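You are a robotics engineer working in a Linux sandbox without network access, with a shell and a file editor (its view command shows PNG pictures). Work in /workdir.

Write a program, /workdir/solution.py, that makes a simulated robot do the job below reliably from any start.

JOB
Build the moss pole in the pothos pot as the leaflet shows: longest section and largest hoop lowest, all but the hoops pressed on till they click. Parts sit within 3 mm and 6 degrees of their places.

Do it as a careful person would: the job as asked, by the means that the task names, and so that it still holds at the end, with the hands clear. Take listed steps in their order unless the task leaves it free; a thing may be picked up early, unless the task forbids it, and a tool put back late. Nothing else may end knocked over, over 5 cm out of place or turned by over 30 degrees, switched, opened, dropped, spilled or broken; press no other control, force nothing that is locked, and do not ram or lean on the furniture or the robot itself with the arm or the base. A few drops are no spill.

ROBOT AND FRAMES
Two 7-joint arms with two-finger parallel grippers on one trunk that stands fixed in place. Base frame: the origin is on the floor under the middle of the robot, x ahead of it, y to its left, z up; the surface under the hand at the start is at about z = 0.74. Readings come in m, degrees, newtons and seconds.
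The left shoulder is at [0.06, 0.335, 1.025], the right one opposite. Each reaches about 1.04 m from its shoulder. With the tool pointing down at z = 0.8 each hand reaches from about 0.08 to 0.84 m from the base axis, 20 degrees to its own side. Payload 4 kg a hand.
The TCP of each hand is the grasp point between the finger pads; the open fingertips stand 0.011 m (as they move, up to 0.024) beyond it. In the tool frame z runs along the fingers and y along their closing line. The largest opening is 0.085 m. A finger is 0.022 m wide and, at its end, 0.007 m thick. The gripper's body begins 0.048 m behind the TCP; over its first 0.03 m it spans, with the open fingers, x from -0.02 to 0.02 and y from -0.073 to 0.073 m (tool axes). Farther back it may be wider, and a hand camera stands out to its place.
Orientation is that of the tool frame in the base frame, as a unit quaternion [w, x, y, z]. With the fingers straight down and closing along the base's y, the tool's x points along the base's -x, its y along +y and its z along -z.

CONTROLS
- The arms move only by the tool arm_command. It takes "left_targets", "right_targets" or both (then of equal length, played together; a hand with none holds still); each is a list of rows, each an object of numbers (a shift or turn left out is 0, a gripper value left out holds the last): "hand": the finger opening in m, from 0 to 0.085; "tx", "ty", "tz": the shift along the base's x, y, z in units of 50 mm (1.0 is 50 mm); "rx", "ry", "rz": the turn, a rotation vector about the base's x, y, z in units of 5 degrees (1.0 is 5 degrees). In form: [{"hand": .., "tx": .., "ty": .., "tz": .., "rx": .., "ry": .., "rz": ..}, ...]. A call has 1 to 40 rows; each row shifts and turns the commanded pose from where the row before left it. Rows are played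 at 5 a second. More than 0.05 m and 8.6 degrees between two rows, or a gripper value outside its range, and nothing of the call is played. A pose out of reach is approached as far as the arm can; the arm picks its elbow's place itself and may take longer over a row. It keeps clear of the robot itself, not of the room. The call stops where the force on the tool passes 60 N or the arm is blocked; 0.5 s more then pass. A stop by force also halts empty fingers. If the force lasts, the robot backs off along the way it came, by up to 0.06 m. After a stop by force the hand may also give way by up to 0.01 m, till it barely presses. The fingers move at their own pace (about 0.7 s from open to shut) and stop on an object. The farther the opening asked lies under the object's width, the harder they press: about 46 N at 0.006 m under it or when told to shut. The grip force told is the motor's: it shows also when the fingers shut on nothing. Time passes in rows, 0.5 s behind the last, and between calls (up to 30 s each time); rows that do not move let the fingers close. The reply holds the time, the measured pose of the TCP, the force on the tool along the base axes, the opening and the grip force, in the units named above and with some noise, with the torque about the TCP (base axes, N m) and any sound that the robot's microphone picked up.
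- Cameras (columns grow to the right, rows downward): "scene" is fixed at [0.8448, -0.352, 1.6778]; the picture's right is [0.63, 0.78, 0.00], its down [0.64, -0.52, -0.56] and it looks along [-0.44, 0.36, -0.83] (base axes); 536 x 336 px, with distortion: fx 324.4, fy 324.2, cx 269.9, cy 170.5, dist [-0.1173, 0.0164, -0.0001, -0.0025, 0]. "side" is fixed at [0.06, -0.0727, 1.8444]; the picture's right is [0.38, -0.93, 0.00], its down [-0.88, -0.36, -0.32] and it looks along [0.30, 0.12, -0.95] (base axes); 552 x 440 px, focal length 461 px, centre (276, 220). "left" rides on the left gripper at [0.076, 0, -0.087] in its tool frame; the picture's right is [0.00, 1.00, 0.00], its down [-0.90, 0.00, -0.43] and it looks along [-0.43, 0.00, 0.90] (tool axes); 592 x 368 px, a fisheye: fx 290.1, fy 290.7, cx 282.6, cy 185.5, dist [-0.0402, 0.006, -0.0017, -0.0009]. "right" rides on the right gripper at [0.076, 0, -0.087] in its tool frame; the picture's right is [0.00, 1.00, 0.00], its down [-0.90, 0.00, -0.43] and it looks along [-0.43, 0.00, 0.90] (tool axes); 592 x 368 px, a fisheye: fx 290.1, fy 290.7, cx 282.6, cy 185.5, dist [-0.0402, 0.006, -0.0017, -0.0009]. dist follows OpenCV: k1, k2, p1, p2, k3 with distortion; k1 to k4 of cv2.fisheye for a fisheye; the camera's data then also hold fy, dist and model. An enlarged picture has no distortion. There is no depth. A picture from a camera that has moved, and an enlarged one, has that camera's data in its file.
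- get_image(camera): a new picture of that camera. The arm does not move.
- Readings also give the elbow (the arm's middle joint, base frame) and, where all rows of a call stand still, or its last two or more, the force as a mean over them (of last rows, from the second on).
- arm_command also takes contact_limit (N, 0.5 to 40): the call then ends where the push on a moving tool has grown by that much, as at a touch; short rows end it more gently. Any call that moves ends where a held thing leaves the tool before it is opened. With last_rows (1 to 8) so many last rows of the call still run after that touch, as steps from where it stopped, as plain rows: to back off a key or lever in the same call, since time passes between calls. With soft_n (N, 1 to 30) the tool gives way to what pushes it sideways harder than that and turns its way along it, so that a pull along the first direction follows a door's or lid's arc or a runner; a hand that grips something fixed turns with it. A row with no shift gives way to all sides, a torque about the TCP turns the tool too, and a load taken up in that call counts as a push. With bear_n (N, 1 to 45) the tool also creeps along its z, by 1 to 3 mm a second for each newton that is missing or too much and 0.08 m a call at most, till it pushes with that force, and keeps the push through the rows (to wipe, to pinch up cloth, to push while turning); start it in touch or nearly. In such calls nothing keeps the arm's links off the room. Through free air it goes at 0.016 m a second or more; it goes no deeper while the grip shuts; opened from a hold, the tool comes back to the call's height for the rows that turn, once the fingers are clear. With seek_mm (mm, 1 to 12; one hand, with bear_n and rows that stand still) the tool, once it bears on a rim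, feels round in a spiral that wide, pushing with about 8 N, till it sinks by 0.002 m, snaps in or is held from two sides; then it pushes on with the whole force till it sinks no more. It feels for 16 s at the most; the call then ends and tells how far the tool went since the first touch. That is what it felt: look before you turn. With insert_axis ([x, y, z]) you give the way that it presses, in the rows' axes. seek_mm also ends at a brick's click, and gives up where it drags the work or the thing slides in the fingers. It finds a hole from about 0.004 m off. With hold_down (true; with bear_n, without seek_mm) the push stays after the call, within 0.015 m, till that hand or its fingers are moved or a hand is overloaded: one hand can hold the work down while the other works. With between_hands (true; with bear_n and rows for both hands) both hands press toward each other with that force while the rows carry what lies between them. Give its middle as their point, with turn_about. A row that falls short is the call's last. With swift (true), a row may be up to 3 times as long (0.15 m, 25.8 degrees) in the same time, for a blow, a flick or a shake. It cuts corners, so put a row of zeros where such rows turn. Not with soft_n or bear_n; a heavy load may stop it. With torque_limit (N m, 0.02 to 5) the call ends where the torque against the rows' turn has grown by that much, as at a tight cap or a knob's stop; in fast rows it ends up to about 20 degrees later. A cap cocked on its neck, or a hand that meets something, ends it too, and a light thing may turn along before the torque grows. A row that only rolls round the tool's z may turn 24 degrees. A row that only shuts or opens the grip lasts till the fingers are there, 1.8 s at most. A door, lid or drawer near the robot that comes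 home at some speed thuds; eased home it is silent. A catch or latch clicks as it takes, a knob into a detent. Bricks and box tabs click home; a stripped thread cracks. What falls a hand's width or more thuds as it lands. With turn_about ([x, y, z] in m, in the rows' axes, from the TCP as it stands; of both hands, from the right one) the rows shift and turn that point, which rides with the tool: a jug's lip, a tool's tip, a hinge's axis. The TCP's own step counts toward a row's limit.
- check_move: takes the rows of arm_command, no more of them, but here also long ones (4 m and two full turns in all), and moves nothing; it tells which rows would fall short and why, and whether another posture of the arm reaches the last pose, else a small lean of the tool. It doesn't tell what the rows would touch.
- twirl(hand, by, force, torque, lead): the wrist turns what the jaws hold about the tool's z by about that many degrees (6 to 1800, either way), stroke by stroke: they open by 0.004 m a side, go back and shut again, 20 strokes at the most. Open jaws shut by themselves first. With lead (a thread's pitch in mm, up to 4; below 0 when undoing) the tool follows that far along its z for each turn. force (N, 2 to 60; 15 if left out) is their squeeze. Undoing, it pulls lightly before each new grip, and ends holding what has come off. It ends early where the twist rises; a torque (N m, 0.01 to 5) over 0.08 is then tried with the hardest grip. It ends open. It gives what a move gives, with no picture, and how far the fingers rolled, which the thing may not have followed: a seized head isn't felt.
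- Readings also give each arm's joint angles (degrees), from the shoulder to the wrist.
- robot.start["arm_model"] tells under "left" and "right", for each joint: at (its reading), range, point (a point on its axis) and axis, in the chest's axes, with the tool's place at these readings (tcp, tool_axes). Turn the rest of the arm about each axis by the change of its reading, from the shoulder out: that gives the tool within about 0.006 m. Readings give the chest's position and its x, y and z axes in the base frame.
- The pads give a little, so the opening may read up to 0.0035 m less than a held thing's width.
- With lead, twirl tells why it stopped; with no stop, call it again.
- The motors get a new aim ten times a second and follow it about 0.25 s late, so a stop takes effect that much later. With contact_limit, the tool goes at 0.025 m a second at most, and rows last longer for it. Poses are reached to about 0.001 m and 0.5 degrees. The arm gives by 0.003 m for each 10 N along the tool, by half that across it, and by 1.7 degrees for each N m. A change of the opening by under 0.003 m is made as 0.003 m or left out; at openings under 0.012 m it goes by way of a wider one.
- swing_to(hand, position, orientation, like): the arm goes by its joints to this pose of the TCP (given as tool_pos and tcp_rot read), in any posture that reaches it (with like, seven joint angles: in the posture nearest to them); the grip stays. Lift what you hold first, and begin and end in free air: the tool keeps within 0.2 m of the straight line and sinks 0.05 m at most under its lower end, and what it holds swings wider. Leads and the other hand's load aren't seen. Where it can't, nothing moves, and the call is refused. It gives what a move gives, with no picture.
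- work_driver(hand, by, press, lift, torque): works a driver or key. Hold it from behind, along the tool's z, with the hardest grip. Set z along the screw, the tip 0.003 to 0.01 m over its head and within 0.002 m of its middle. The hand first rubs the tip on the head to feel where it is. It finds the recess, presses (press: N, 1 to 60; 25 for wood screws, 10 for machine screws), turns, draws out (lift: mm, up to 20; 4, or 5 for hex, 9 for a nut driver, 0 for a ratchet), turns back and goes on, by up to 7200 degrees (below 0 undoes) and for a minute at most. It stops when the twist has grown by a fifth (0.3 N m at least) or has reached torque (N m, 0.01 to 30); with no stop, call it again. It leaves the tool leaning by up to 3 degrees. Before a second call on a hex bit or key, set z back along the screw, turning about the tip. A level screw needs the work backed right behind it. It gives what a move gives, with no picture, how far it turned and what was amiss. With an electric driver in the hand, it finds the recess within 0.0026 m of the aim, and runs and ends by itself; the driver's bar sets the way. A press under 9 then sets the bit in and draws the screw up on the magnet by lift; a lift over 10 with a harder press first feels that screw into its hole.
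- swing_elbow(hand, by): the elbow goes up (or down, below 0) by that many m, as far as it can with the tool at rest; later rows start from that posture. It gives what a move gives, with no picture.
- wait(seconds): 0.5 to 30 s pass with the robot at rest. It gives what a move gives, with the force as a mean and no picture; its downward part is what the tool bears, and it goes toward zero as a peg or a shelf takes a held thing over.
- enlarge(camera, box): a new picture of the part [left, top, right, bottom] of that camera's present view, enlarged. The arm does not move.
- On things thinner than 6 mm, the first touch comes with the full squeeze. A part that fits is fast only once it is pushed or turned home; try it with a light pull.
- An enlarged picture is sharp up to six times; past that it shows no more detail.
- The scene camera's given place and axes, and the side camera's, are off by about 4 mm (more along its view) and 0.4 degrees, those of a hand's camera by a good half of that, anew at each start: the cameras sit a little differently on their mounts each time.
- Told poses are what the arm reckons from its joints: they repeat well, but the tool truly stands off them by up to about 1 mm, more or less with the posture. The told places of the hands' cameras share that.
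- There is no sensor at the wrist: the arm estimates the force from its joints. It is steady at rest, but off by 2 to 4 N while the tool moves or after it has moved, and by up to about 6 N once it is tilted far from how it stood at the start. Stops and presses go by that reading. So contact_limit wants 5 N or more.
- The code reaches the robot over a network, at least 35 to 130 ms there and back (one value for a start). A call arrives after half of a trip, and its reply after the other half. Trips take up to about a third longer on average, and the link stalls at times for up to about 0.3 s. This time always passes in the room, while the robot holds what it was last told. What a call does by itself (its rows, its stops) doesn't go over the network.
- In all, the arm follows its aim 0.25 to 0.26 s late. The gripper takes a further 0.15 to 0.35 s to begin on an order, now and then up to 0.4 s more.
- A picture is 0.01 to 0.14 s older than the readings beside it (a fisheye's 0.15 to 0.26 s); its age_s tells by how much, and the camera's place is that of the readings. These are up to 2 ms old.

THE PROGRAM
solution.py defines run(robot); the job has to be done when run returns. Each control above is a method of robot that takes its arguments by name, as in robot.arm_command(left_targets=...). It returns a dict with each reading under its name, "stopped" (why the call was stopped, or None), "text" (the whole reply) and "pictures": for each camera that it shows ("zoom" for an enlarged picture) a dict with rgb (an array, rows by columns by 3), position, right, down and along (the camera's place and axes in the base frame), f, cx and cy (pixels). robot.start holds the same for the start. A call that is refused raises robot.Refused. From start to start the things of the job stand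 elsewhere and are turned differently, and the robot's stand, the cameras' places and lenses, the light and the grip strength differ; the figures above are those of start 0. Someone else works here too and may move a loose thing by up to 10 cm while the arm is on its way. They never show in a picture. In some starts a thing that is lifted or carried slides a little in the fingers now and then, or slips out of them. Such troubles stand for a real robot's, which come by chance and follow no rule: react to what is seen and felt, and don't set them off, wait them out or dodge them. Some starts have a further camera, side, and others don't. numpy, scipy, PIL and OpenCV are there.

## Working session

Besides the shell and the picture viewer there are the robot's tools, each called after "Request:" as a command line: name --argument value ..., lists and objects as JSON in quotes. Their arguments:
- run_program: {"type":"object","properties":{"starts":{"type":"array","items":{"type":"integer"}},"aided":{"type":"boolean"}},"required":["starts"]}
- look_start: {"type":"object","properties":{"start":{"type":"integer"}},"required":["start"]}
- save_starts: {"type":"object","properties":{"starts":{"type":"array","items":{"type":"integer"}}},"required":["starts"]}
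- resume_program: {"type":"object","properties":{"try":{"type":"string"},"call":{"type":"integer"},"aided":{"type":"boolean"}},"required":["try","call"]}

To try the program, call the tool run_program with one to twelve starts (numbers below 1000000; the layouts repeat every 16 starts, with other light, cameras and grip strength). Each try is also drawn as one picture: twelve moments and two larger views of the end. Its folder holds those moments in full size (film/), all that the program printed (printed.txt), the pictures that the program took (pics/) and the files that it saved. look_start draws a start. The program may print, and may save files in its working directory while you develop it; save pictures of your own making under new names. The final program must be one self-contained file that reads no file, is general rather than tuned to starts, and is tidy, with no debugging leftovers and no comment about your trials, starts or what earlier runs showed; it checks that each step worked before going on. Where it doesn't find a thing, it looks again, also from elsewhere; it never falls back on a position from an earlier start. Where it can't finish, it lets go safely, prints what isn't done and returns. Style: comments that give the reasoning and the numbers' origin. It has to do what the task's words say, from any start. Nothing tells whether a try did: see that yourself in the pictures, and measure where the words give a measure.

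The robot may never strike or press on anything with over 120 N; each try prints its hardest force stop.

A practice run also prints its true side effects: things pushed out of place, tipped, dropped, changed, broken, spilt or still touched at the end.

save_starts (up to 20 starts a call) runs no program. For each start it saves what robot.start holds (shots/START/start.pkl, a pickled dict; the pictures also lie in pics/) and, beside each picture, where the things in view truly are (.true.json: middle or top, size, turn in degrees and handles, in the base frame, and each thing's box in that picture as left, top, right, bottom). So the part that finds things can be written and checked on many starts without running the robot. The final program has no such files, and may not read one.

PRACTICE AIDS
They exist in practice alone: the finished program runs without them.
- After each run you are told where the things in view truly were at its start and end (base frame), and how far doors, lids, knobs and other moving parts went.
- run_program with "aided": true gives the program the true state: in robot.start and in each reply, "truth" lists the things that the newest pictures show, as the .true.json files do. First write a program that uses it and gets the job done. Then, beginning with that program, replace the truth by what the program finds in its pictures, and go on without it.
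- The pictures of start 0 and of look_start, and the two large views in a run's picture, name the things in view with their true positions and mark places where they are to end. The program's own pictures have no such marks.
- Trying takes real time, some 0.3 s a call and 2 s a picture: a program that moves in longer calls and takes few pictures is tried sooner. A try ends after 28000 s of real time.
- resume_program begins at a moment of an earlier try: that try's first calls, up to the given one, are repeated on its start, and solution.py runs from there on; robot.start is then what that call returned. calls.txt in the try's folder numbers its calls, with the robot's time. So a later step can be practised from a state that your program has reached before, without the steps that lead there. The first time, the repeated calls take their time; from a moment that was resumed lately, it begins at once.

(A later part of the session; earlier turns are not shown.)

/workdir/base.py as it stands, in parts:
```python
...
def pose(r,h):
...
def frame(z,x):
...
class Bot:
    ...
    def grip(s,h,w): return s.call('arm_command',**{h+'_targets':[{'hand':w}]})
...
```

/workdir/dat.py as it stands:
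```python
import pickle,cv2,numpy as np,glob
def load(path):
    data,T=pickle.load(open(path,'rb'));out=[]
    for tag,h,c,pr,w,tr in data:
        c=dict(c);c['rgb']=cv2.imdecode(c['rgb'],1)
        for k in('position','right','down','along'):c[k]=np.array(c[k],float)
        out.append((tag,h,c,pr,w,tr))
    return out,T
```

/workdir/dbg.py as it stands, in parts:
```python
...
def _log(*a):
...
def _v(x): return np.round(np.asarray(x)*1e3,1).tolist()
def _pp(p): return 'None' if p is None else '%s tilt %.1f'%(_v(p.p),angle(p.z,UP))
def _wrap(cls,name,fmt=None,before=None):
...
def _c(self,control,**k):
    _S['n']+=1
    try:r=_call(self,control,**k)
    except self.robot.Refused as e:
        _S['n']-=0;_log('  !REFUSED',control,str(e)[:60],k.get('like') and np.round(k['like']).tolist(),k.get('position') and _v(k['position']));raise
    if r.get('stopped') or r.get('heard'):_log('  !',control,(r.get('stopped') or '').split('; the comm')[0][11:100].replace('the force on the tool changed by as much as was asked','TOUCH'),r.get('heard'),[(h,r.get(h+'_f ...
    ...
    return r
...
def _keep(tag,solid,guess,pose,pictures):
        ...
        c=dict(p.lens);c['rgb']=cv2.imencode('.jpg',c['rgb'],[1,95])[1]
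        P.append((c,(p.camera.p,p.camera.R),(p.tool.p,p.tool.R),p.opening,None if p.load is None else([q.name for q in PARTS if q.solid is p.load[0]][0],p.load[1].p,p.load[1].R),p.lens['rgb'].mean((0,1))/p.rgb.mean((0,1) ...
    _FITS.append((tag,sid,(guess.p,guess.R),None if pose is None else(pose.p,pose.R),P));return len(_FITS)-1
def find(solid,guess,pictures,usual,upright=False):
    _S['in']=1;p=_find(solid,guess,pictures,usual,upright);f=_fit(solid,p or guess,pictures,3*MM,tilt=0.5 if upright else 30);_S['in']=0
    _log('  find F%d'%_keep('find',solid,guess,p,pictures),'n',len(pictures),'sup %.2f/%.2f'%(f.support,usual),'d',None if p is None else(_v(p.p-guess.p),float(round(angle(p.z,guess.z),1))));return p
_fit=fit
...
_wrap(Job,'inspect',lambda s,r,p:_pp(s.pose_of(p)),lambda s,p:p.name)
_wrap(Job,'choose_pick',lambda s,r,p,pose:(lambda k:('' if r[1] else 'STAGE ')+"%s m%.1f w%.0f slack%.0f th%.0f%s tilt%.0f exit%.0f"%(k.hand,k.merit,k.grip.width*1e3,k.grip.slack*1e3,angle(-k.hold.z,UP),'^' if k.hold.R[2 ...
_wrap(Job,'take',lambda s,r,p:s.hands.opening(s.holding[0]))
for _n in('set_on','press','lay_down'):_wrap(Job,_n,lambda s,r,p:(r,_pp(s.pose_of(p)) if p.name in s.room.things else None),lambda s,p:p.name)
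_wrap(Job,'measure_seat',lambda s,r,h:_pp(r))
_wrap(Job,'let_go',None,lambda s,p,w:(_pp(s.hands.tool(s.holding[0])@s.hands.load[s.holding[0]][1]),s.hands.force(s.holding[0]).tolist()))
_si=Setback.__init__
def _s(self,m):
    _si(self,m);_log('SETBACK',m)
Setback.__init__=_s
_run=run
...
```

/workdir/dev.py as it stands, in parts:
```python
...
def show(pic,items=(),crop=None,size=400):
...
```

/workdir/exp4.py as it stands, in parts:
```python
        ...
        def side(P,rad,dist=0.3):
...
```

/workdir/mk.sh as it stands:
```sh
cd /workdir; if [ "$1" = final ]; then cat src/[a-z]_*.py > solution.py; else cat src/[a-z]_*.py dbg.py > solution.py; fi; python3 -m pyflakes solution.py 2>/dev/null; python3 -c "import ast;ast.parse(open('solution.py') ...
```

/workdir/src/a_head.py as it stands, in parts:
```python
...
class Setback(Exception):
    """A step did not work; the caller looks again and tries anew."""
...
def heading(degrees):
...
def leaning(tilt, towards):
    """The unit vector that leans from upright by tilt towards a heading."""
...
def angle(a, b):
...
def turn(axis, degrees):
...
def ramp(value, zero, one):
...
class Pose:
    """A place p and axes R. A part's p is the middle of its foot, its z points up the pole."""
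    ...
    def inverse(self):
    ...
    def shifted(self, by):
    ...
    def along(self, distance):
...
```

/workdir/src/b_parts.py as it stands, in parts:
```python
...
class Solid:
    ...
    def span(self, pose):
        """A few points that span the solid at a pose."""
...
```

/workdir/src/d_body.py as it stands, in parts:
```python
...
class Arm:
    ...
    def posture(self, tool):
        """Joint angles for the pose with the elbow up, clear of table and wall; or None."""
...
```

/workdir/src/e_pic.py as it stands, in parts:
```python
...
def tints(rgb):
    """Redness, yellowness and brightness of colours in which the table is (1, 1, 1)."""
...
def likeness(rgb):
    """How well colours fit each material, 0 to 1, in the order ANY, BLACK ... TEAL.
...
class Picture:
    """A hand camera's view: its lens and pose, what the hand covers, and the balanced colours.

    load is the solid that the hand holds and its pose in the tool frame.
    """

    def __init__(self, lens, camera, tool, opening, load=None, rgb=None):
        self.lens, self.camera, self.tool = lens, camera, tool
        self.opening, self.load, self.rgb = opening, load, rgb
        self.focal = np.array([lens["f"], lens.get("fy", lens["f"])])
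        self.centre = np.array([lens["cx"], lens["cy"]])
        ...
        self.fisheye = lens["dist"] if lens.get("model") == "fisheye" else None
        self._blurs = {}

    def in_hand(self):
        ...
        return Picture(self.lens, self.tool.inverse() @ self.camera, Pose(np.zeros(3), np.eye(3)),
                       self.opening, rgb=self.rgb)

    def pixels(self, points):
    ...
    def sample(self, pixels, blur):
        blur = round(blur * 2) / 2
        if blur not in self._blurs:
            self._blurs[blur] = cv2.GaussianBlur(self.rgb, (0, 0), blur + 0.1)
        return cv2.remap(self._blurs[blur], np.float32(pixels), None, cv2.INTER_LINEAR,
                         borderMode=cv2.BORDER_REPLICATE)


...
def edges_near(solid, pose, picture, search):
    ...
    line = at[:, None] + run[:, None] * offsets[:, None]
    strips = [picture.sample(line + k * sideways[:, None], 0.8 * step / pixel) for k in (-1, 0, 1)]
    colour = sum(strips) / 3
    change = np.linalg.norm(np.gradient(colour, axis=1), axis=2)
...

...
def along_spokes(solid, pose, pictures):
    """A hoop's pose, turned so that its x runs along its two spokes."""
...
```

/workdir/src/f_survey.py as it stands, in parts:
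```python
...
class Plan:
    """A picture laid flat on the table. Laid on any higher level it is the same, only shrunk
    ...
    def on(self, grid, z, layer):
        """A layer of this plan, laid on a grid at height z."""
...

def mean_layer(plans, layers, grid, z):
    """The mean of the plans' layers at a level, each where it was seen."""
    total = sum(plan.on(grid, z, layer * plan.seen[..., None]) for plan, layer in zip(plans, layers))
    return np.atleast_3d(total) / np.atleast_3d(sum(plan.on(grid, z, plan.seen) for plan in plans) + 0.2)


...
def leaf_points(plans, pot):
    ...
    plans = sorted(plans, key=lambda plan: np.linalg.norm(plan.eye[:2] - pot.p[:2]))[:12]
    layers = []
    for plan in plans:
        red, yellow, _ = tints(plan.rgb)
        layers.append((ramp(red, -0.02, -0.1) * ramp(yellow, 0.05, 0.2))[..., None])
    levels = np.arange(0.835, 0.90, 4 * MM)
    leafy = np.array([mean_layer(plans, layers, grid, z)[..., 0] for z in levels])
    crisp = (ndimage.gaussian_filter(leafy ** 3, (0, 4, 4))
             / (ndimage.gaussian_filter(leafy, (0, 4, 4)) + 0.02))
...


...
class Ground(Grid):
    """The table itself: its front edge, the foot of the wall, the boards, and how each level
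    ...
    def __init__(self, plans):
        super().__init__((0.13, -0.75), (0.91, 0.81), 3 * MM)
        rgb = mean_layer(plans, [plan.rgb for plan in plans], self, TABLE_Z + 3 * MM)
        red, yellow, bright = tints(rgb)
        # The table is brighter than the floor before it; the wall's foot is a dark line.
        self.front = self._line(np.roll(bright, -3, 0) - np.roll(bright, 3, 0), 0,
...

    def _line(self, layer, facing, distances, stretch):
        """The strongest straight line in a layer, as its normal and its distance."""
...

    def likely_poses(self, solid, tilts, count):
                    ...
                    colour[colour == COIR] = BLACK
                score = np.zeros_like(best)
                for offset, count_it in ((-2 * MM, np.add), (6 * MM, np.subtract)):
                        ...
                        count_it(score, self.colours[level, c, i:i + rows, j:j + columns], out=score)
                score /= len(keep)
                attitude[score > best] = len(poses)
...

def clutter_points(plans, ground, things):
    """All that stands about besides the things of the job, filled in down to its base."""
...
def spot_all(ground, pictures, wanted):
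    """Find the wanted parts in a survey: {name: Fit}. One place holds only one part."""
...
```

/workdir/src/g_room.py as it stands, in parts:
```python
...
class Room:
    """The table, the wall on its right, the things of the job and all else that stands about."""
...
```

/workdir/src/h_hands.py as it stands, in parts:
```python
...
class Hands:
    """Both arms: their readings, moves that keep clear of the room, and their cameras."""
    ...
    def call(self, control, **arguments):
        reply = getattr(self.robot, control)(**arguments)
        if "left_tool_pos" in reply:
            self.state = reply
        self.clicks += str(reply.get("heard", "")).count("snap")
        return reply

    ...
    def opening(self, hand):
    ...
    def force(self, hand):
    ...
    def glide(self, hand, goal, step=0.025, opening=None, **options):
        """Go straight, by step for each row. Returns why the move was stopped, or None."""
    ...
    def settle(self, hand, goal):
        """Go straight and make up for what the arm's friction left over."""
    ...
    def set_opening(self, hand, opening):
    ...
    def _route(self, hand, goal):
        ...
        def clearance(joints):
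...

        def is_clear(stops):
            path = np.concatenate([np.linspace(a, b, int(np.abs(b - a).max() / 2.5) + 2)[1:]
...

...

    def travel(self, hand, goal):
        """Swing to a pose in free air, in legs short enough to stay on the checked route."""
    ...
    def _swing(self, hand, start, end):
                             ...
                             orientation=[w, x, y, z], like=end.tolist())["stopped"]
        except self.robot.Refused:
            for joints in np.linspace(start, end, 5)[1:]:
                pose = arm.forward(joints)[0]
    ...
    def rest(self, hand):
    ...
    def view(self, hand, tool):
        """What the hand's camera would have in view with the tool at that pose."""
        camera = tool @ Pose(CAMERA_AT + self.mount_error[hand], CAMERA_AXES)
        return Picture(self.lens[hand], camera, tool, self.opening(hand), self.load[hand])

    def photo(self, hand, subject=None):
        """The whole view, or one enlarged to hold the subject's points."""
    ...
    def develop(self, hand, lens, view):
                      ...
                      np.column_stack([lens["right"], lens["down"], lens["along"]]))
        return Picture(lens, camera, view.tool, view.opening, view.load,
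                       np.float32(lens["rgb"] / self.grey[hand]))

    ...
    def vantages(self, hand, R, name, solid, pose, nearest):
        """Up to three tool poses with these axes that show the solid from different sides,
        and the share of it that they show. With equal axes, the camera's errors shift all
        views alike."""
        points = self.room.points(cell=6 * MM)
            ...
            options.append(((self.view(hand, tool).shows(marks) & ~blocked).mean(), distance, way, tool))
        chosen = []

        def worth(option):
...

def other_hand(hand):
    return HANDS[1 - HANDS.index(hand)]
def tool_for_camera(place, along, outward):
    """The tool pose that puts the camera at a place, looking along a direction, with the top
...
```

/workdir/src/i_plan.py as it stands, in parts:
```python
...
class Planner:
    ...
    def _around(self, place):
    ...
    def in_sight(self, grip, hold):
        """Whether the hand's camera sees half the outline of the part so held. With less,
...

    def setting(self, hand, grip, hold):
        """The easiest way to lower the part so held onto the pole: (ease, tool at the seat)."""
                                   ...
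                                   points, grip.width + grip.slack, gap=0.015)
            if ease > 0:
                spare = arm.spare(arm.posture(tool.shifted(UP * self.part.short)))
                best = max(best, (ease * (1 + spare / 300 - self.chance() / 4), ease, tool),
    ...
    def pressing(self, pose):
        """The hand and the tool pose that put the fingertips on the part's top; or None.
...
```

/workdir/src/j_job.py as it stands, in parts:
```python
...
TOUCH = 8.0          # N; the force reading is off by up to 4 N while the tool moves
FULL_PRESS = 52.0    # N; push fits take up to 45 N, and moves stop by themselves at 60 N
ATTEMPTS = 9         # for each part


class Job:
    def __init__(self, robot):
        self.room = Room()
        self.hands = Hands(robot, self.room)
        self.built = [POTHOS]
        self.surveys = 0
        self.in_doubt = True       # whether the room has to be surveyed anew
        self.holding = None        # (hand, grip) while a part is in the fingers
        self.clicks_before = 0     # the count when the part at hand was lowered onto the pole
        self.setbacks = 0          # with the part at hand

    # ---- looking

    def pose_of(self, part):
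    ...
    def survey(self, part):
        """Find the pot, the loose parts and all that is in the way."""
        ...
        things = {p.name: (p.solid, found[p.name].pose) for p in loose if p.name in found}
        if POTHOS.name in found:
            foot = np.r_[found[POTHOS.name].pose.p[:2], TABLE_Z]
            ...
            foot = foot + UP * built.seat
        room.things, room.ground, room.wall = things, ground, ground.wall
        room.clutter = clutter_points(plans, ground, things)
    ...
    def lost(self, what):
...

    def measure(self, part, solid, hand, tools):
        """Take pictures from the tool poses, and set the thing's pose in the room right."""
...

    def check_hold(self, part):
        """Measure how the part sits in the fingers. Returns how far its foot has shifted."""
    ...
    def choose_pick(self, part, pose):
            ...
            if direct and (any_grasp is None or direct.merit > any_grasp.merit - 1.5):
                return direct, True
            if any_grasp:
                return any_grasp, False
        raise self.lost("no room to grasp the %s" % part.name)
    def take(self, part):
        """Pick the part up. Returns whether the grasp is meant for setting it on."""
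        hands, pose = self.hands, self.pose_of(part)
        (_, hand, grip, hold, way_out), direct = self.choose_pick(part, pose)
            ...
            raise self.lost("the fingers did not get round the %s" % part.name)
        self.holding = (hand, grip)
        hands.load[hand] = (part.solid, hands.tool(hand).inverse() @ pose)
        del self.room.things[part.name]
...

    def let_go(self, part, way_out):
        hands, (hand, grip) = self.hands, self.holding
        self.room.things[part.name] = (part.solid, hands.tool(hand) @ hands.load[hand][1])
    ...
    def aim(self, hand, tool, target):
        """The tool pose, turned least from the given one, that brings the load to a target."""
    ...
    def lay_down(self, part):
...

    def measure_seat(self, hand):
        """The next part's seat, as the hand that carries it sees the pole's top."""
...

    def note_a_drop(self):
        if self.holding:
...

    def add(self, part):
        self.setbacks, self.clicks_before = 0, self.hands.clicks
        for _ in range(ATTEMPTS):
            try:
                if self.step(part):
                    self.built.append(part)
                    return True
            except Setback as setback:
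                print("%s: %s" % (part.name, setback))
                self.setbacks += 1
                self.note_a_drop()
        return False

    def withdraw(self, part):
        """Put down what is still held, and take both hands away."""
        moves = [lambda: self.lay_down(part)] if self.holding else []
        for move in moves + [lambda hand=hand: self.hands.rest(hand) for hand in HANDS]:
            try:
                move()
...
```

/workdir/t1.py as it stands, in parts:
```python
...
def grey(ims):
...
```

Request:
resume_program --try "017_start6" --call 266 --aided true

```text
start 6: the program ran to its end; ended at 466 s after 31 calls; force stops 0; side effects: mp section0 is still touched; picture: runs/018_start6/film.png
truly, at the start (base frame, m): potted pothos middle [0.525, 0.127, 0.815], turned -90.0 degrees; large hoop middle [0.568, -0.076, 0.756], turned 83.0 degrees; medium hoop middle [0.636, -0.239, 0.756], turned -35.0 degrees; small hoop middle [0.351, 0.057, 0.747], turned 169.0 degrees; black stake middle [0.439, 0.389, 0.772], turned -118.0 degrees; long coir section middle [0.621, 0.489, 0.771], turned -37.0 degrees; medium coir section middle [0.616, 0.583, 0.771], turned 83.0 degrees; short coir section middle [0.456, 0.31, 0.771], turned -121.0 degrees; white drip cup middle [0.372, -0.186, 0.775], turned 35.0 degrees; yellow lid middle [0.452, -0.31, 0.756], turned -97.0 degrees; left pole parts board middle [0.496, 0.451, 0.768], turned -95.0 degrees; right pole parts board middle [0.505, -0.175, 0.744], turned -90.0 degrees
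truly, at the end (base frame, m): potted pothos middle [0.525, 0.127, 0.815], turned -90.0 degrees; large hoop middle [0.568, -0.076, 0.756], turned 83.0 degrees; medium hoop middle [0.636, -0.239, 0.756], turned -35.0 degrees; small hoop middle [0.351, 0.057, 0.747], turned 169.0 degrees; black stake middle [0.504, 0.118, 0.817], turned -145.0 degrees; long coir section middle [0.504, 0.119, 0.914], turned -93.0 degrees; medium coir section middle [0.612, 0.585, 0.771], turned 157.0 degrees; short coir section middle [0.454, 0.311, 0.772], turned 158.0 degrees; white drip cup middle [0.372, -0.186, 0.775], turned 35.0 degrees; yellow lid middle [0.452, -0.31, 0.756], turned -97.0 degrees; pole leaflet middle [0.799, 0.157, 0.873], turned -87.0 degrees; right pole parts board middle [0.505, -0.175, 0.744], turned -90.0 degrees; left pole parts board middle [0.496, 0.451, 0.768], turned -95.0 degrees
 17.4s [  0.3  -0.6 -21.7] [4.4, 4.5, 7.7] None None ['the left tool went since the first touch: [-0.0019, -0.0006, -0.0009]']
   [('potted po', [525.0, 127.0, 815.0], 0), ('black sta', [504.0, 118.0, 817.0], 0), ('long coir', [504.0, 117.0, 892.0], 0)]
off [0. 4.] end [-0.2  4.8 -6.6] True [2.2, -1.1, 0.3]
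  seek 6.9s [  0.9   0.7 -21.5] [2.1, -1.4, 1.9] stopped in row 2 (left hand): it sank and bears again, or is held from two sides; the commanded pose is now the measured one None ['the left tool went since the first touch: [0.001, -0.0037, -0.0146]', 'stopped in row 2 (left hand): it sank and bears again, or is held from two sides; the commanded pose is now the measured one']
   [('potted po', [525.0, 127.0, 815.0], 0), ('black sta', [504.0, 118.0, 817.0], 0), ('long coir', [504.0, 119.0, 893.0], 0)]
off [-4.  2.] end [-4.4  2.7 -7. ] True [2.9, 0.4, 1.4]
  seek 4.2s [ -1.2   1.2 -21.4] [3.0, 0.4, 2.1] stopped in row 2 (left hand): it sank and bears again, or is held from two sides; the commanded pose is now the measured one None ['the left tool went since the first touch: [0.0024, -0.001, -0.0142]', 'stopped in row 2 (left hand): it sank and bears again, or is held from two sides; the commanded pose is now the measured one']
   [('potted po', [525.0, 127.0, 815.0], 0), ('black sta', [504.0, 118.0, 817.0], 0), ('long coir', [503.0, 119.0, 893.0], 1)]
off [-2. -5.] end [-2.2 -5.2 -7.3] True [2.3, 0.2, 0.8]
  seek 5.9s [ -0.7  -1.1 -21.3] [2.9, -0.4, 1.8] stopped in row 2 (left hand): it sank and bears again, or is held from two sides; the commanded pose is now the measured one None ['the left tool went since the first touch: [0.0016, 0.0039, -0.0142]', 'stopped in row 2 (left hand): it sank and bears again, or is held from two sides; the commanded pose is now the measured one']
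   [('potted po', [525.0, 127.0, 815.0], 0), ('black sta', [504.0, 118.0, 817.0], 0), ('long coir', [503.0, 118.0, 893.0], 1)]
off [6. 3.] end [ 5.2  2.6 -7.2] True [3.1, 0.1, 1.3]
  seek 7.2s [  0.9   1.  -21.6] [2.0, -0.8, 2.1] stopped in row 2 (left hand): it sank and bears again, or is held from two sides; the commanded pose is now the measured one None ['the left tool went since the first touch: [-0.0042, -0.0018, -0.0143]', 'stopped in row 2 (left hand): it sank and bears again, or is held from two sides; the commanded pose is now the measured one']
   [('potted po', [525.0, 127.0, 815.0], 0), ('black sta', [504.0, 118.0, 817.0], 0), ('long coir', [504.0, 119.0, 893.0], 0)]
```

```bash
cd /workdir; python3 - <<'EOF'
import re,glob,numpy as np
for f in sorted(glob.glob('runs/01[67]_start*/log.txt')):
    L=open(f).read().split('\n');out=[];k=0;cur=''
    for l in L:
        if '> set_on' in l: k=0;cur=l.split('set_on ')[1]
        m=re.search(r'n 1 sup \S+/(0.48|0.44|0.56) d \(\[(.*)\], (\S+)\)',l)
        if m:
            d=np.array(eval(m.group(2)));k+=1
            if np.linalg.norm(d)>3.2 or float(m.group(3))>2.5: out.append((cur[:8],k,d.tolist(),float(m.group(3))))
    print(f[5:15],out)
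EOF
cat t5.py | head -40; cat t2.py | head -30; free -m
```

```text
from t4 import *
TN={'pot':'potted pothos','stake':'black stake','long section':'long coir section','medium section':'medium coir section','short section':'short coir section','cup':'white drip cup','lid':'yellow lid'}
ims=[]
for s in map(int,sys.argv[2:]):
    P,T,F=pics(s,want=lambda t:t=='survey');t0=time.time()
    PL={h:[Plan(p) for t,hh,p in P if hh==h] for h in HANDS};A=PL['left']+PL['right']
    G=Ground(A);t1=time.time()
    found=spot_all(G,[p for t,h,p in P],[POTHOS]+PARTS);t2=time.time()
    o=''
    for part in [POTHOS]+PARTS:
        t=T[TN.get(part.name,part.name)];f=found.get(part.name)
        if f is None:o+=f' | {part.name} MISSING';continue
        e=np.linalg.norm(f.pose.along(part.solid.height/2)-t['centre'])*1e3 if part is not POTHOS else f.pose.p[2]*1e3-740
        o+=f' | {part.name[:3]} {e:.0f} {angle(f.pose.z,UP)-t["tilt"]:.0f} {f.support:.2f}'
    print(s,'front %.3f wall %.3f'%(G.front[1],G.wall[1]),'%.0f+%.0fs'%(t1-t0,t2-t1),o,flush=True)
    if sys.argv[1]=='c':
        C=np.concatenate([surface_points(PL[h]) for h in HANDS]);L=leaf_points(A,found['pot'].pose);S=leaflet_points(C);print(time.time()-t2,L[:,2].max())
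        o=ortho(A,0.745);g=Grid((0.14,-0.72),(0.96,0.8),1.6*MM);pl=g.all_places(0.74);o[np.abs(G.at(G.to_edge,pl))<0.004]=(0,0,255)
        ims+=[drawcloud(np.concatenate([L,S]),o),drawcloud(C)]
if ims:mont(ims,2,'v/a.png')
from dev import *
SOL={'black stake':PARTS[0].solid,'long coir section':PARTS[1].solid,'medium coir section':PARTS[3].solid,'short coir section':PARTS[5].solid,'large hoop':PARTS[2].solid,'medium hoop':PARTS[4].solid,'small hoop':PARTS[6].solid,'white drip cup':CUP,'yellow lid':LID,'potted pothos':POT};STAKE=PARTS[0].solid
ALL=[0,1,2,3,4,5,6,8,9,10,11,12,13,15]
I=Pose(np.zeros(3),np.eye(3))
def pics(s,cal=True,want=lambda t:True):
    d,T=load(glob.glob(f'runs/01[45]_start{s}/data.pkl')[0]);G={h:table_grey([x[2]['rgb'] for x in d if x[0]=='survey' and x[1]==h]) for h in HANDS}
    def mk(x,off):
        c=x[2];tool=Pose(*x[3]);return Picture(c,Pose(c['position']+tool.R@off,np.column_stack([c['right'],c['down'],c['along']])),tool,x[4],None,np.float32(c['rgb']/G[x[1]]))
    off={};F={}
    for h in HANDS:
        V=[mk(x,np.zeros(3)).in_hand() for x in d if x[0]=='pads' and x[1]==h]
        for v in V:v.opening=None
        f=fit(OpenPads,I,V,6*MM,shift=4*MM,tilt=0.01);off[h]=-f.pose.p*cal;F[h]=(f,V)
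    return [(x[0],x[1],mk(x,off[x[1]])) for x in d if want(x[0])],T,F
def fitall(s,cal=True):
    P,T,_=pics(s,cal,lambda t:t!='survey');out={}
    for n,S in SOL.items():
        V=[p for t,h,p in P if t==n]
        if not V:continue
        t=T[n];c=np.array(t['centre'])
        if S is POT: G=[Pose([c[0]+a,c[1]+b,0.74],np.eye(3)) for a in(-.02,0,.02) for b in(-.02,0,.02)]
        else:
            hs=[t['yaw']+90,t['yaw']-90] if t['tilt']>40 and S is not STAKE else range(0,360,30) if t['tilt']>3 else [0]
            G=[Pose(c-leaning(t['tilt'],h)*S.height/2,axes(leaning(t['tilt'],h))) for h in hs]
        F=[fit(S,g,V,(14 if S is POT else 8)*MM,tilt=0.3 if S is POT else 30) for g in G];f=max(F,key=lambda f:f.support)
        out[n]=(f,V,t,[h for tt,h,p in P if tt==n][0])
    return out
if __name__=='__main__':
    ims=[]
    for s in ALL:
               total        used        free      shared  buff/cache   available
Mem:            3984         317        3714          13         152        3666
Swap:              0           0           0Traceback (most recent call last):
  File "<stdin>", line 9, in <module>
ValueError: could not convert string to float: 'np.float64(0.7)'
```

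```bash
cd /workdir; cat > slides.py <<'EOF'
import re,glob,sys,numpy as np
for f in sorted(glob.glob('runs/%s_start*/log.txt'%sys.argv[1])):
    L=open(f).read().split('\n');out=[];k=0;cur=''
    for l in L:
        if '> set_on' in l: k=0;cur=l.split('set_on ')[1]
        m=re.search(r'n 1 sup \S+/(0.48|0.44|0.56) d \(\[(.*)\], ([\d.]+)\)',l)
        if m:
            d=np.array(eval(m.group(2)));k+=1
            if np.linalg.norm(d)>3.2 or float(m.group(3))>2.5: out.append((cur[:8],k,d.tolist(),float(m.group(3))))
    print(f[5:16],out)
EOF
python3 slides.py 017; /usr/bin/time -v python3 t5.py n 1 2>&1 | egrep "Maximum res|front"
```

```text
017_start2/ [('stake', 1, [-4.1, -2.0, 13.3], 11.8), ('stake', 1, [-0.1, -1.9, 8.1], 5.9), ('long sec', 1, [-0.5, -2.0, 7.2], 3.8), ('long sec', 1, [2.8, -1.8, 1.2], 0.6), ('long sec', 1, [-17.7, 1.7, 64.1], 37.8), ('short se', 1, [-0.8, 3.1, 1.2], 0.5), ('short se', 1, [0.7, -2.4, 4.4], 3.1), ('cup', 2, [-3.1, -1.7, 1.6], 3.2), ('cup', 3, [1.6, 0.1, -1.0], 5.0)]
017_start3/ [('long sec', 3, [3.5, -0.2, 2.7], 0.1), ('medium s', 3, [-2.3, 1.1, 0.0], 2.9)]
017_start4/ [('long sec', 3, [5.4, -0.3, 2.8], 0.3), ('medium s', 3, [5.6, 0.0, 1.4], 0.1), ('short se', 3, [0.8, -0.2, 5.5], 4.8)]
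017_start5/ []
017_start6/ []
017_start7/ [('stake', 1, [-17.1, 0.6, -0.6], 16.4)]
017_start8/ [('long sec', 1, [-4.5, -2.0, 17.2], 10.7), ('long sec', 2, [-1.2, 0.7, 4.2], 3.1), ('long sec', 1, [-2.0, -0.4, 2.6], 2.0), ('medium s', 2, [3.5, 0.6, 5.6], 4.5), ('short se', 3, [6.4, 0.2, -1.6], 1.2)]
```

```bash
cd /workdir; cat > t12.py <<'EOF'
from t2 import *
import resource
def rss(t):print(t,resource.getrusage(0).ru_maxrss//1024,'MB','%.1fs'%(time.time()-t0),flush=True)
TN={'pot':'potted pothos','stake':'black stake','long section':'long coir section','medium section':'medium coir section','short section':'short coir section','cup':'white drip cup','lid':'yellow lid'}
for s in map(int,sys.argv[1:]):
    t0=time.time()
    P,T,F=pics(s,want=lambda t:t=='survey');rss('pics')
    PL={h:[Plan(p) for t,hh,p in P if hh==h] for h in HANDS};A=PL['left']+PL['right'];rss('plans')
    G=Ground(A);rss('ground')
    found=spot_all(G,[p for t,h,p in P],[POTHOS]+PARTS);rss('spot')
    o=''
    for part in [POTHOS]+PARTS:
        t=T[TN.get(part.name,part.name)];f=found.get(part.name)
        if f is None:o+=f' | {part.name} MISSING';continue
        e=np.linalg.norm(f.pose.along(part.solid.height/2)-t['centre'])*1e3 if part is not POTHOS else f.pose.p[2]*1e3-740
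        o+=f' | {part.name[:3]} {e:.0f} {angle(f.pose.z,UP)-t["tilt"]:.0f} {f.support:.2f}'
    print(s,o)
    things={p.name:(p.solid,found[p.name].pose) for p in [POTHOS]+PARTS}
    C=clutter_points(PL,G,things);rss('clutter %d'%len(C))
EOF
cat dev.py | head -20; python3 t12.py 1
```

```text
import glob,os,pickle,sys,time
for f in sorted(glob.glob('/workdir/src/[a-y]_*.py')): exec(compile(open(f).read(),f,'exec'),globals())
from dat import load
from mont import mont
np.set_printoptions(precision=2,suppress=True,linewidth=200)
def show(pic,items=(),crop=None,size=400):
    im=np.ascontiguousarray(np.uint8(np.clip(pic.rgb,0,1.6)**0.8*170)[...,::-1]);o=np.zeros(2);k=1
    if crop is not None:
        c=pic.pixels(crop[0]);r=crop[1]*pic.focal[0]/np.linalg.norm(crop[0]-pic.camera.p);k=size/2/r;o=c-r
        im=cv2.warpAffine(im,np.array([[k,0,-o[0]*k],[0,k,-o[1]*k]]),(size,size),flags=cv2.INTER_CUBIC)
    for it in items:
        solid,pose=it[:2];col=it[2] if len(it)>2 else (0,0,255)
        P=pose.outer(solid.contour(pose.inner(pic.camera.p),2*MM)[0]);P=P[pic.shows(P)]
        for u in (pic.pixels(P)-o)*k: cv2.circle(im,tuple(np.round(u*16).astype(int).tolist()),12,col,-1,cv2.LINE_AA,4)
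    return im
pics 256 MB 0.7s
plans 396 MB 1.8s
ground 714 MB 4.6s
spot 714 MB 10.4s
1  | pot -1 0 0.29 | sta 2 -0 0.71 | lon 1 -0 0.58 | lar 3 0 0.77 | med 1 0 0.59 | med 3 0 0.79 | sho 1 1 0.58 | sma 3 1 0.79 | cup 2 1 0.65 | lid 4 -6 0.60
clutter 20068 714 MB 13.8s
```

```bash
cd /workdir; cp -r src src_017; python3 - <<'EOF'
import re
def sub(f,a,b,n=1):
    s=open(f).read();assert s.count(a)>=1,(f,a);assert n!=1 or s.count(a)==1,(f,a,s.count(a));open(f,'w').write(s.replace(a,b))
E='src/e_pic.py'
sub(E,'''    """A hand camera's view: its lens and pose, what the hand covers, and the balanced colours.

    load is the solid that the hand holds and its pose in the tool frame.
    """

    def __init__(self, lens, camera, tool, opening, load=None, rgb=None):
        self.lens, self.camera, self.tool = lens, camera, tool
        self.opening, self.load, self.rgb = opening, load, rgb
''','''    """A hand camera's view: its lens and pose, and what the hand covers.

    load is the solid that the hand holds and its pose in the tool frame; grey is the colour
    in which this camera shows the table.
    """

    def __init__(self, lens, camera, tool, opening, load, grey):
        self.lens, self.camera, self.tool = lens, camera, tool
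        self.opening, self.load, self.grey = opening, load, np.float32(grey)
''')
sub(E,'''        self._blurs = {}
''','')
sub(E,"self.opening, rgb=self.rgb)","self.opening, None, self.grey)")
sub(E,'''        blur = round(blur * 2) / 2
        if blur not in self._blurs:
            self._blurs[blur] = cv2.GaussianBlur(self.rgb, (0, 0), blur + 0.1)
        return cv2.remap(self._blurs[blur], np.float32(pixels), None, cv2.INTER_LINEAR,
                         borderMode=cv2.BORDER_REPLICATE)
''','''        """The blurred colours at a table of pixels, as shares of the table's grey."""
        margin = 3 * blur + 2
        low = np.clip(pixels.min((0, 1)) - margin, 0, self.size - 2).astype(int)
        high = np.maximum(pixels.max((0, 1)) + margin, low + 2).astype(int)
        patch = np.float32(self.lens["rgb"][low[1]:high[1], low[0]:high[0]])
        return cv2.remap(cv2.GaussianBlur(patch, (0, 0), blur + 0.1), np.float32(pixels - low), None,
                         cv2.INTER_LINEAR, borderMode=cv2.BORDER_REPLICATE) / self.grey
''')
sub(E,'''    strips = [picture.sample(line + k * sideways[:, None], 0.8 * step / pixel) for k in (-1, 0, 1)]
''','''    strips = np.concatenate([line + k * sideways[:, None] for k in (-1, 0, 1)])
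    strips = np.split(picture.sample(strips, 0.8 * step / pixel), 3)
''')
F='src/f_survey.py'
sub(F,'''def mean_layer(plans, layers, grid, z):
    """The mean of the plans' layers at a level, each where it was seen."""
    total = sum(plan.on(grid, z, layer * plan.seen[..., None]) for plan, layer in zip(plans, layers))
    return np.atleast_3d(total) / np.atleast_3d(sum(plan.on(grid, z, plan.seen) for plan in plans) + 0.2)
''','''def mean_layers(plans, layers_of, grid, levels):
    """At each level, the mean of what layers_of makes of the plans' colours, where seen."""
    sums = None
    for plan in plans:
        layers = np.float32(np.dstack([layers_of(plan.rgb) * plan.seen[..., None], plan.seen]))
        if sums is None:
            sums = np.zeros((len(levels), *grid.shape, layers.shape[2]), np.float32)
        for total, z in zip(sums, levels):
            total += plan.on(grid, z, layers)
    sums /= sums[..., -1:] + 0.2
    return sums[..., :-1]


def leaf_green(rgb):
    red, yellow, _ = tints(rgb)
    return (ramp(red, -0.02, -0.1) * ramp(yellow, 0.05, 0.2))[..., None]


def part_colours(rgb):
    """The likeness to each material, 0 to 255. The cup is as grey as the table, but its rim
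    is a thin bright line."""
    like = likeness(rgb)
    rim = cv2.morphologyEx(rgb[..., 2], cv2.MORPH_TOPHAT, np.ones((5, 5)))
    like[..., WHITE] *= 0.4 + 0.6 * ramp(rim, 0.02, 0.15)
    return like * 255
''')
sub(F,'''    layers = []
    for plan in plans:
        red, yellow, _ = tints(plan.rgb)
        layers.append((ramp(red, -0.02, -0.1) * ramp(yellow, 0.05, 0.2))[..., None])
    levels = np.arange(0.835, 0.90, 4 * MM)
    leafy = np.array([mean_layer(plans, layers, grid, z)[..., 0] for z in levels])
''','''    levels = np.arange(0.835, 0.90, 4 * MM)
    leafy = mean_layers(plans, leaf_green, grid, levels)[..., 0]
''')
sub(F,'''        rgb = mean_layer(plans, [plan.rgb for plan in plans], self, TABLE_Z + 3 * MM)
        red, yellow, bright = tints(rgb)
''','''        red, yellow, bright = tints(mean_layers(plans, np.asarray, self, [TABLE_Z + 3 * MM])[0])
''')
s=open(F).read();a=s.index("        layers = []\n        for plan in plans:\n            like = likeness");b=s.index("    def _line(")
open(F,'w').write(s[:a]+'''        self.colours = np.moveaxis(mean_layers(plans, part_colours, self, self.LEVELS), -1, 1
                                   ).astype(np.uint8, order="C")

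'''+s[b:])
sub(F,"score = np.zeros_like(best)","score = np.zeros(best.shape, np.int16)")
sub(F,"score /= len(keep)","score = score / np.float32(255 * len(keep))")
H='src/h_hands.py'
sub(H,"return Picture(self.lens[hand], camera, tool, self.opening(hand), self.load[hand])","return Picture(self.lens[hand], camera, tool, self.opening(hand), self.load[hand], self.grey[hand])")
sub(H,'''        return Picture(lens, camera, view.tool, view.opening, view.load,
                       np.float32(lens["rgb"] / self.grey[hand]))''','''        return Picture(lens, camera, view.tool, view.opening, view.load, self.grey[hand])''')
sub('t2.py',"np.float32(c['rgb']/G[x[1]]))","G[x[1]])")
sub('dev.py',"np.clip(pic.rgb,0,1.6)","np.clip(pic.lens['rgb']/pic.grey,0,1.6)")
sub('dbg.py',"p.lens['rgb'].mean((0,1))/p.rgb.mean((0,1))","p.grey")
EOF
cat fv.py; python3 t12.py 1 5
```

```text
from dev import *
BY={p.name:p for p in [POTHOS]+PARTS}
def fits(run):
    out=[]
    for tag,sid,g,r,P in pickle.load(open(glob.glob(f'runs/{run}/fits.pkl')[0],'rb')):
        out.append((tag,sid,Pose(*g),r and Pose(*r),P))
    return out
def pix(P):
    V=[]
    for c,cam,tool,op,ld,grey in P:
        c=dict(c);c['rgb']=cv2.imdecode(c['rgb'],1)
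        V.append(Picture(c,Pose(*cam),Pose(*tool),op,ld and(BY[ld[0]].solid,Pose(*ld[1:])),np.float32(c['rgb']/grey)))
    return V
if __name__=='__main__':
    ims=[]
    for a in sys.argv[1:]:
        run,ids=a.split(':');F=fits(run)
        for i in map(int,ids.split(',')):
            tag,sid,g,r,P=F[i];so=getattr(BY[sid[0]],sid[1]);p=r or g
            for v in pix(P):ims.append(show(v,[(so,p,(0,0,255) if r else(255,0,0))],(p.along(so.height/2),max(so.radius,so.height/2)*1.35),400))
    mont(ims,min(4,len(ims)),'v/a.png')
pics 157 MB 0.5s
plans 225 MB 1.8s
ground 346 MB 3.4s
spot 346 MB 9.3s
1  | pot -1 0 0.29 | sta 2 -0 0.71 | lon 1 -0 0.58 | lar 3 0 0.78 | med 1 0 0.59 | med 3 0 0.79 | sho 1 1 0.58 | sma 3 1 0.80 | cup 2 1 0.64 | lid 4 -6 0.61
clutter 20054 346 MB 12.7s
pics 346 MB 0.5s
plans 346 MB 1.8s
ground 436 MB 3.3s
spot 436 MB 9.1s
5  | pot 0 0 0.26 | sta 2 2 0.63 | lon 3 1 0.43 | lar 3 1 0.73 | med 2 -0 0.53 | med 2 1 0.77 | sho 2 0 0.51 | sma 3 1 0.70 | cup 2 0 0.66 | lid 2 2 0.69
clutter 20631 436 MB 12.2s
```

```bash
cd /workdir; sed -i "s/np.float32(c\['rgb'\]\/grey)/grey/" fv.py; cat > ed.py <<'EOF'
def sub(f,a,b,n=1):
    f=f if '.' in f else __import__('glob').glob('/workdir/src/%s_*.py'%f)[0]
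    s=open(f).read();assert s.count(a)>=1,(f,a);assert n!=1 or s.count(a)==1,(f,a,s.count(a));open(f,'w').write(s.replace(a,b))
def between(f,a,b,new):
    f=f if '.' in f else __import__('glob').glob('/workdir/src/%s_*.py'%f)[0]
    s=open(f).read();i=s.index(a);j=s.index(b,i) if b else len(s);open(f,'w').write(s[:i]+new+s[j:])
EOF
python3 - <<'EOF'
from ed import *
sub('h','''        reply = getattr(self.robot, control)(**arguments)
''','''        try:
            reply = getattr(self.robot, control)(**arguments)
        except self.robot.Refused as refusal:
            raise Setback("%s was refused: %s" % (control, refusal)) from None
''')
sub('h',"        except self.robot.Refused:\n            for joints","        except Setback:\n            for joints")
between('h','        def is_clear(stops):','    def travel(','''        def is_clear(stops, gap_wanted):
            path = np.concatenate([np.linspace(a, b, int(np.abs(b - a).max() / 2.5) + 2)[1:]
                                   for a, b in zip(stops, stops[1:])])
            for joints in self.rng.permutation(path):
                tool, gap = clearance(joints)
                # Close to an end that has less room than wanted, less will do.
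                least = min(gap_wanted, *(g - 4 * MM + 0.1 * np.linalg.norm(tool.p - end.p)
                                          for end, g in ends))
                if gap < least or tool.z[2] > 0.3:
                    return False
            return True

        def length(stops):
            return np.linalg.norm(np.diff(stops, axis=0) * [3, 4, 2, 3, 1, 2, 1], axis=1).sum()

        def lifted(end, by):
            """Above an end of the way, and drawn in towards the shoulder to stay in reach."""
            inwards = (arm.shoulder - end.p) * [1, 1, 0]
            postures = (arm.posture(end.shifted(UP * by + inwards * share)) for share in (0, 0.1, 0.2))
            return [joints for joints in postures if joints is not None][:1]

        def detours(vias, scatter):
            shares = np.sort(self.rng.random((250, vias, 1)), axis=1)
            noise = self.rng.normal(size=(250, vias, 7)) * scatter * [1, 1, 0, 1, 1, 1, 1]
            middles = np.clip(start + shares * (goal - start) + noise, arm.LOW + 6, arm.HIGH - 6)
            return sorted(([start, *middle, goal] for middle in middles), key=length)

        routes = [[start, goal]] + [[start, *lifted(ends[0][0], by), *lifted(ends[1][0], by), goal]
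                                    for by in (0.05, 0.12, 0.2)]
        for gap_wanted in (0.03, 0.015):
            wider = (detours(*kind) for kind in ((1, 15), (2, 15), (1, 35), (2, 35), (3, 25)))
            for stops in itertools.chain(routes, itertools.chain.from_iterable(wider)):
                if is_clear(stops, gap_wanted):
                    return stops
        raise Setback("no clear way for the %s arm" % hand)

''')
between('h','        chosen = []\n','def other_hand','''        chosen, shown = [], 0.0

        def news(option):
            """What a view adds to the chosen ones; it is wholly new from 25 degrees aside."""
            return option[0] * min([25] + [angle(option[2], other[2]) for other in chosen]) / 25

        while options and len(chosen) < 3:
            best = max(options, key=lambda option: news(option) / np.sqrt(option[1]))
            if news(best) < 0.1:
                break
            shown += news(best) / 3
            chosen.append(best)
        return shown, [option[3] for option in chosen]


''')
sub('h','''        """Up to three tool poses with these axes that show the solid from different sides,
        and the share of it that they show. With equal axes, the camera's errors shift all
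        views alike."""''','''        """How well (0 to 1) the solid shows to a tool with these axes, and up to three poses
        that show it from different sides. With equal axes, the camera's errors shift all
        views alike."""''')
between('j','class Job:','    # ---- looking','''class Job:
    def __init__(self, robot):
        self.room = Room()
        self.hands = Hands(robot, self.room)
        self.built = [POTHOS]
        self.surveys = 0
        self.in_doubt = True       # whether the room has to be surveyed anew
        self.holding = None        # (hand, grip) while a part is in the fingers
        self.tries_left = 0        # at setting the part on with the present hold
        self.clicks_before = 0     # the count before the part at hand came onto the pole
        self.setbacks = 0          # with the part at hand

''')
between('j','        if POTHOS.name in found:','        room.things, room.ground, room.wall =','''        known = {built.name: room.things[built.name] for built in self.built if room.things}
        if not known and POTHOS.name not in found:
            raise Setback("the pot is not to be seen")
        # Where the pot still stands as it did, the close looks at the pole are the better ones.
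        if POTHOS.name in found and not (known and np.linalg.norm(
                (found[POTHOS.name].pose.p - self.pose_of(POTHOS).p)[:2]) < 8 * MM):
            foot = np.r_[found[POTHOS.name].pose.p[:2], TABLE_Z]
            for built in self.built:
                known[built.name] = (built.fitted, Pose(foot, np.eye(3)))
                foot = foot + UP * built.seat
        things.update(known)
''')
between('j','    def measure(self','    def check_hold','''    def measure(self, part, solid, hand, turns, nearest):
        """Set a thing's pose in the room right. The tool is turned in the first of the given
        ways that shows it well; if it is not found, in the next best as well."""
        hands, pose, options, pictures = self.hands, self.pose_of(part), [], []
        for R in turns:
            options.append(hands.vantages(hand, R, part.name, solid, pose, nearest))
            if options[-1][0] > 0.65:
                break
        for _, tools in sorted(options, key=lambda option: -option[0])[:2]:
            for tool in tools:
                hands.travel(hand, tool)
                pictures.append(hands.photo(hand, solid.span(pose)))
            found = find(solid, pose, pictures, part.support, upright=part in self.built)
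            if found is not None:
                if solid.ring is not None:
                    found = along_spokes(solid, found, pictures)
                self.room.things[part.name] = (solid, found)
                return
        raise self.lost("the %s is not where it should be" % part.name)

    def inspect(self, part):
        """Measure a thing from close above, with the hand on its side."""
        hands, (solid, pose) = self.hands, self.room.things[part.name]
        hand = "left" if pose.p[1] > 0 else "right"
        hands.rest(other_hand(hand))
        away = np.degrees(np.arctan2(*(pose.p - hands.arms[hand].shoulder)[1::-1]))
        turns = [tool_for_camera(pose.p, -leaning(lean, away), heading(away + yaw)).R
                 for lean in (0, 20, -20, -45) for yaw in (0, 50, -50, 90, -90, 180)]
        self.measure(part, solid, hand, turns, 0.21)

    def look_at_pole(self, hand, R, part):
        """Measure a part on the pole with the tool's axes at R, or else nodded about the
        closing line: the camera's error along that line then stays the same."""
        nods = (0, 20, -20, 40, -40, 60, -60, 80, -80)
        self.measure(part, part.fitted, hand, [R @ turn(EY, by) for by in nods], 0.15)

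''')
sub('j','''        """Pick the part up. Returns whether the grasp is meant for setting it on."""
''','')
sub('j',"        self.holding = (hand, grip)\n","        self.holding, self.tries_left = (hand, grip), 3 if direct else 0\n")
sub('j',"        return direct\n\n    def let_go","\n    def let_go")
between('j','    def measure_seat','    def note_a_drop','''    def measure_seat(self, hand, R):
        """The next part's seat, as the hand that carries it sees the pole's top."""
        top = self.built[-1]
        before = self.pose_of(top)
        self.look_at_pole(hand, R, top)
        moved = self.pose_of(top).p - before.p
        for built in self.built[:-1]:
            self.room.things[built.name] = (built.fitted, self.pose_of(built).shifted(moved))
        if np.linalg.norm(moved) > 0.012:    # then its leaves are elsewhere too
            raise self.lost("the pot has been moved")
        return self.seat()

    def lower(self, part, hand, seated):
        """Lower the tool towards its pose at the seat. True if the part has slipped on."""
        hands = self.hands

        def is_on():    # on a rim the part stops 7 mm or more above where it should
            return hands.tool(hand).p[2] - seated.p[2] < part.short + 4.5 * MM

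        self.clicks_before = hands.clicks
        hands.glide(hand, seated.shifted(UP * (part.short - MM)), 2.5 * MM, contact_limit=TOUCH)
        if not is_on():
            hands.call("arm_command", **{hand + "_targets": [{"tz": 0.0}] * 2},
                       bear_n=TOUCH, seek_mm=6, insert_axis=[0, 0, -1])
        return is_on() or self.clicked()

    def set_on(self, part):
        """Lower the held part onto the pole and let go. False if it cannot be, held so."""
        hands, (hand, grip) = self.hands, self.holding
        planner = self.planner(part)
        self.check_hold(part)
        ease, tool = planner.setting(hand, grip, hands.load[hand][1].inverse())
        if ease < 0.12:
            return False
        seat = self.measure_seat(hand, tool.R)
        hands.travel(hand, self.aim(hand, tool, seat).shifted(UP * planner.rise))
        brink = planner.rise - HOVER + 6 * MM    # the foot is then 6 mm above the pole's top
        self.check_hold(part)
        for _ in range(3):    # till it has stopped sliding in the fingers
            seated = self.aim(hand, tool, seat)
            if planner.ease_on_pole(hand, grip, seated) <= 0:
                raise Setback("the %s has slid too far in the fingers" % part.name)
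            hands.settle(hand, seated.shifted(UP * brink))
            if self.check_hold(part) < 0.7 * MM:
                break
        seated = self.aim(hand, tool, seat)
        hands.settle(hand, seated.shifted(UP * brink))
        if not self.lower(part, hand, seated):
            hands.glide(hand, hands.tool(hand).shifted(UP * HOVER), 0.01)
            raise Setback("the %s caught on the pole's top" % part.name)
        self.let_go(part, UP)
        self.room.things[part.name] = (part.fitted, seat)
        self.look_at_pole(hand, seated.R, part)
        return True

    def sits_on_pole(self, part):
        """Whether the part has been seen upright on the pole, near enough to be pressed home.
        Beside its spigot or socket it would be 17 mm or more off the axis."""
        pose = self.pose_of(part)
        off = pose.p - self.seat().p
        return (np.hypot(*off[:2]) < 8 * MM and angle(pose.z, UP) < 6
                and -6 * MM < off[2] < part.short + 6 * MM)

    def clicked(self):
        return self.hands.clicks > self.clicks_before

    def press(self, part):
        """Press with the fingertips, harder by steps, till the part clicks."""
        hands = self.hands
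        choice = self.planner(part).pressing(self.pose_of(part))
        if choice is None:
            raise self.lost("no hand gets at the %s's top" % part.name)
        hand, tool = choice
        hands.rest(other_hand(hand))
        hands.set_opening(hand, part.press)
        hands.travel(hand, tool.shifted(UP * 0.05))
        hands.settle(hand, tool.shifted(UP * 8 * MM))
        unloaded = hands.force(hand)[2]
        hands.glide(hand, tool.shifted(-UP * (part.short + 6 * MM)), 3 * MM, contact_limit=TOUCH - 2)
        for _ in range(24):    # arm and pole give about 1 mm for 2 N
            if self.clicked() or abs(hands.force(hand)[2] - unloaded) > FULL_PRESS:
                break
            if hands.glide(hand, hands.tool(hand).shifted(-UP * 2 * MM)):
                break
        hands.glide(hand, hands.tool(hand).shifted(UP * 0.04), 0.012)
        hands.glide(hand, tool.shifted(UP * 0.05))
        if not self.clicked():
            raise Setback("the %s did not click" % part.name)

    def step(self, part):
        """Do what the part needs next. True once it is home: a hoop when it is seen on the
        pole, any other part when it has clicked."""
        if self.in_doubt or not (self.holding or part.name in self.room.things):
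            self.survey(part)
            if len(self.built) == 1 and not self.holding:
                self.inspect(POTHOS)
        if not self.holding:
            self.inspect(part)
            if not self.sits_on_pole(part):
                self.take(part)
        if self.holding:
            self.tries_left -= 1
            if self.tries_left < 0 or not self.set_on(part):
                self.lay_down(part)
                return False
        if part.press is None:
            return self.sits_on_pole(part)
        if self.sits_on_pole(part) and not self.clicked():
            self.press(part)
        return self.clicked()

''')
between('j','    def add(self','    def withdraw','''    def add(self, part):
        self.setbacks, self.clicks_before = 0, self.hands.clicks
        for _ in range(ATTEMPTS):
            try:
                home = self.step(part)
            except Setback as setback:
                print("%s: %s" % (part.name, setback))
                self.setbacks += 1
                self.note_a_drop()
                # What has clicked is fast: to take it up again would lift the pot.
                home = self.clicked() and not self.holding
            if home:
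                self.room.things[part.name] = (part.fitted, self.seat())
                self.built.append(part)
                return True
        return False

''')
sub('j',"ATTEMPTS = 9  ","ATTEMPTS = 12 ")
between('i','    def setting(','            if ease > 0:\n','''    def ease_on_pole(self, hand, grip, seated):
        """How easily the hand comes down to its pose at the seat, and opens there."""
        points = self._around(self.seat.p)
        return self.hands.ease(hand, way(seated, UP, self.part.short, self.rise + 0.02),
                               points[points[:, 2] > seated.p[2] - 0.15], grip.width + grip.slack,
                               gap=0.015)

    def setting(self, hand, grip, hold):
        """The easiest way to lower the part so held onto the pole: (ease, tool at the seat)."""
        arm, best = self.hands.arms[hand], (0.0, 0.0, None)
        for yaw in np.arange(0, 360, 15) if self.in_sight(grip, hold) else []:
            tool = Pose(self.seat.p, turn(UP, yaw)) @ hold
            ease = self.ease_on_pole(hand, grip, tool)
''')
sub('dbg.py',"""(lambda k:('' if""","""(lambda k:('' if""")
sub('dbg.py',"lambda s,r,h:_pp(r))","lambda s,r,h,R:_pp(r))")
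sub('dbg.py',"except self.robot.Refused as e:","except Setback as e:")
sub('dbg.py',"str(e)[:60]","str(e)[:80]")
sub('dbg.py',"_si=Setback","""_van=Hands.vantages
def _vv(self,*a):
    r=_van(self,*a);_S.setdefault('v',[]).append('%.2f'%r[0]);return r
Hands.vantages=_vv
_wrap(Job,'lower',lambda s,r,p,h,t:(r,_v(s.hands.tool(h).p-t.p)))
_si=Setback""")
sub('dbg.py',"float(round(angle(p.z,guess.z),1))));return p","float(round(angle(p.z,guess.z),1))),' '.join(_S.pop('v',[])));return p")
sub('dbg.py',"    _si(self,m);_log('SETBACK',m)","    _si(self,m)\n    if 'refused' not in m:_log('SETBACK',m)")
EOF
sh mk.sh; sed -n '/def survey/,/def lost/p' src/j_job.py
```

```text
    def survey(self, part):
        """Find the pot, the loose parts and all that is in the way."""
        room, height = self.room, 1.2
        if room.ground is not None:    # the fingertips hang 0.125 m under the camera
            height = max(height, self.pose_of(self.built[-1]).p[2] + 0.23)
        views = {hand: self.sweep(hand, height) for hand in COLUMNS}
        self.surveys += 1
        plans = {hand: [Plan(view) for view in views[hand]] for hand in HANDS}
        ground = Ground(plans["left"] + plans["right"])
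        loose = [p for p in PARTS if p not in self.built and not (self.holding and p is part)]
        found = spot_all(ground, views["left"] + views["right"], [POTHOS] + loose)
        things = {p.name: (p.solid, found[p.name].pose) for p in loose if p.name in found}
        known = {built.name: room.things[built.name] for built in self.built if room.things}
        if not known and POTHOS.name not in found:
            raise Setback("the pot is not to be seen")
        # Where the pot still stands as it did, the close looks at the pole are the better ones.
        if POTHOS.name in found and not (known and np.linalg.norm(
                (found[POTHOS.name].pose.p - self.pose_of(POTHOS).p)[:2]) < 8 * MM):
            foot = np.r_[found[POTHOS.name].pose.p[:2], TABLE_Z]
            for built in self.built:
                known[built.name] = (built.fitted, Pose(foot, np.eye(3)))
                foot = foot + UP * built.seat
        things.update(known)
        room.things, room.ground, room.wall = things, ground, ground.wall
        room.clutter = clutter_points(plans, ground, things)
        room.surveyed = max(0.92, *(np.hypot(*pose.p[:2]) + 0.1 for _, pose in things.values()))
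        if not self.holding and part.name not in things:    # then it may be on the pole
            things[part.name] = (part.fitted, self.seat())
        self.in_doubt = False

    def lost(self, what):
```

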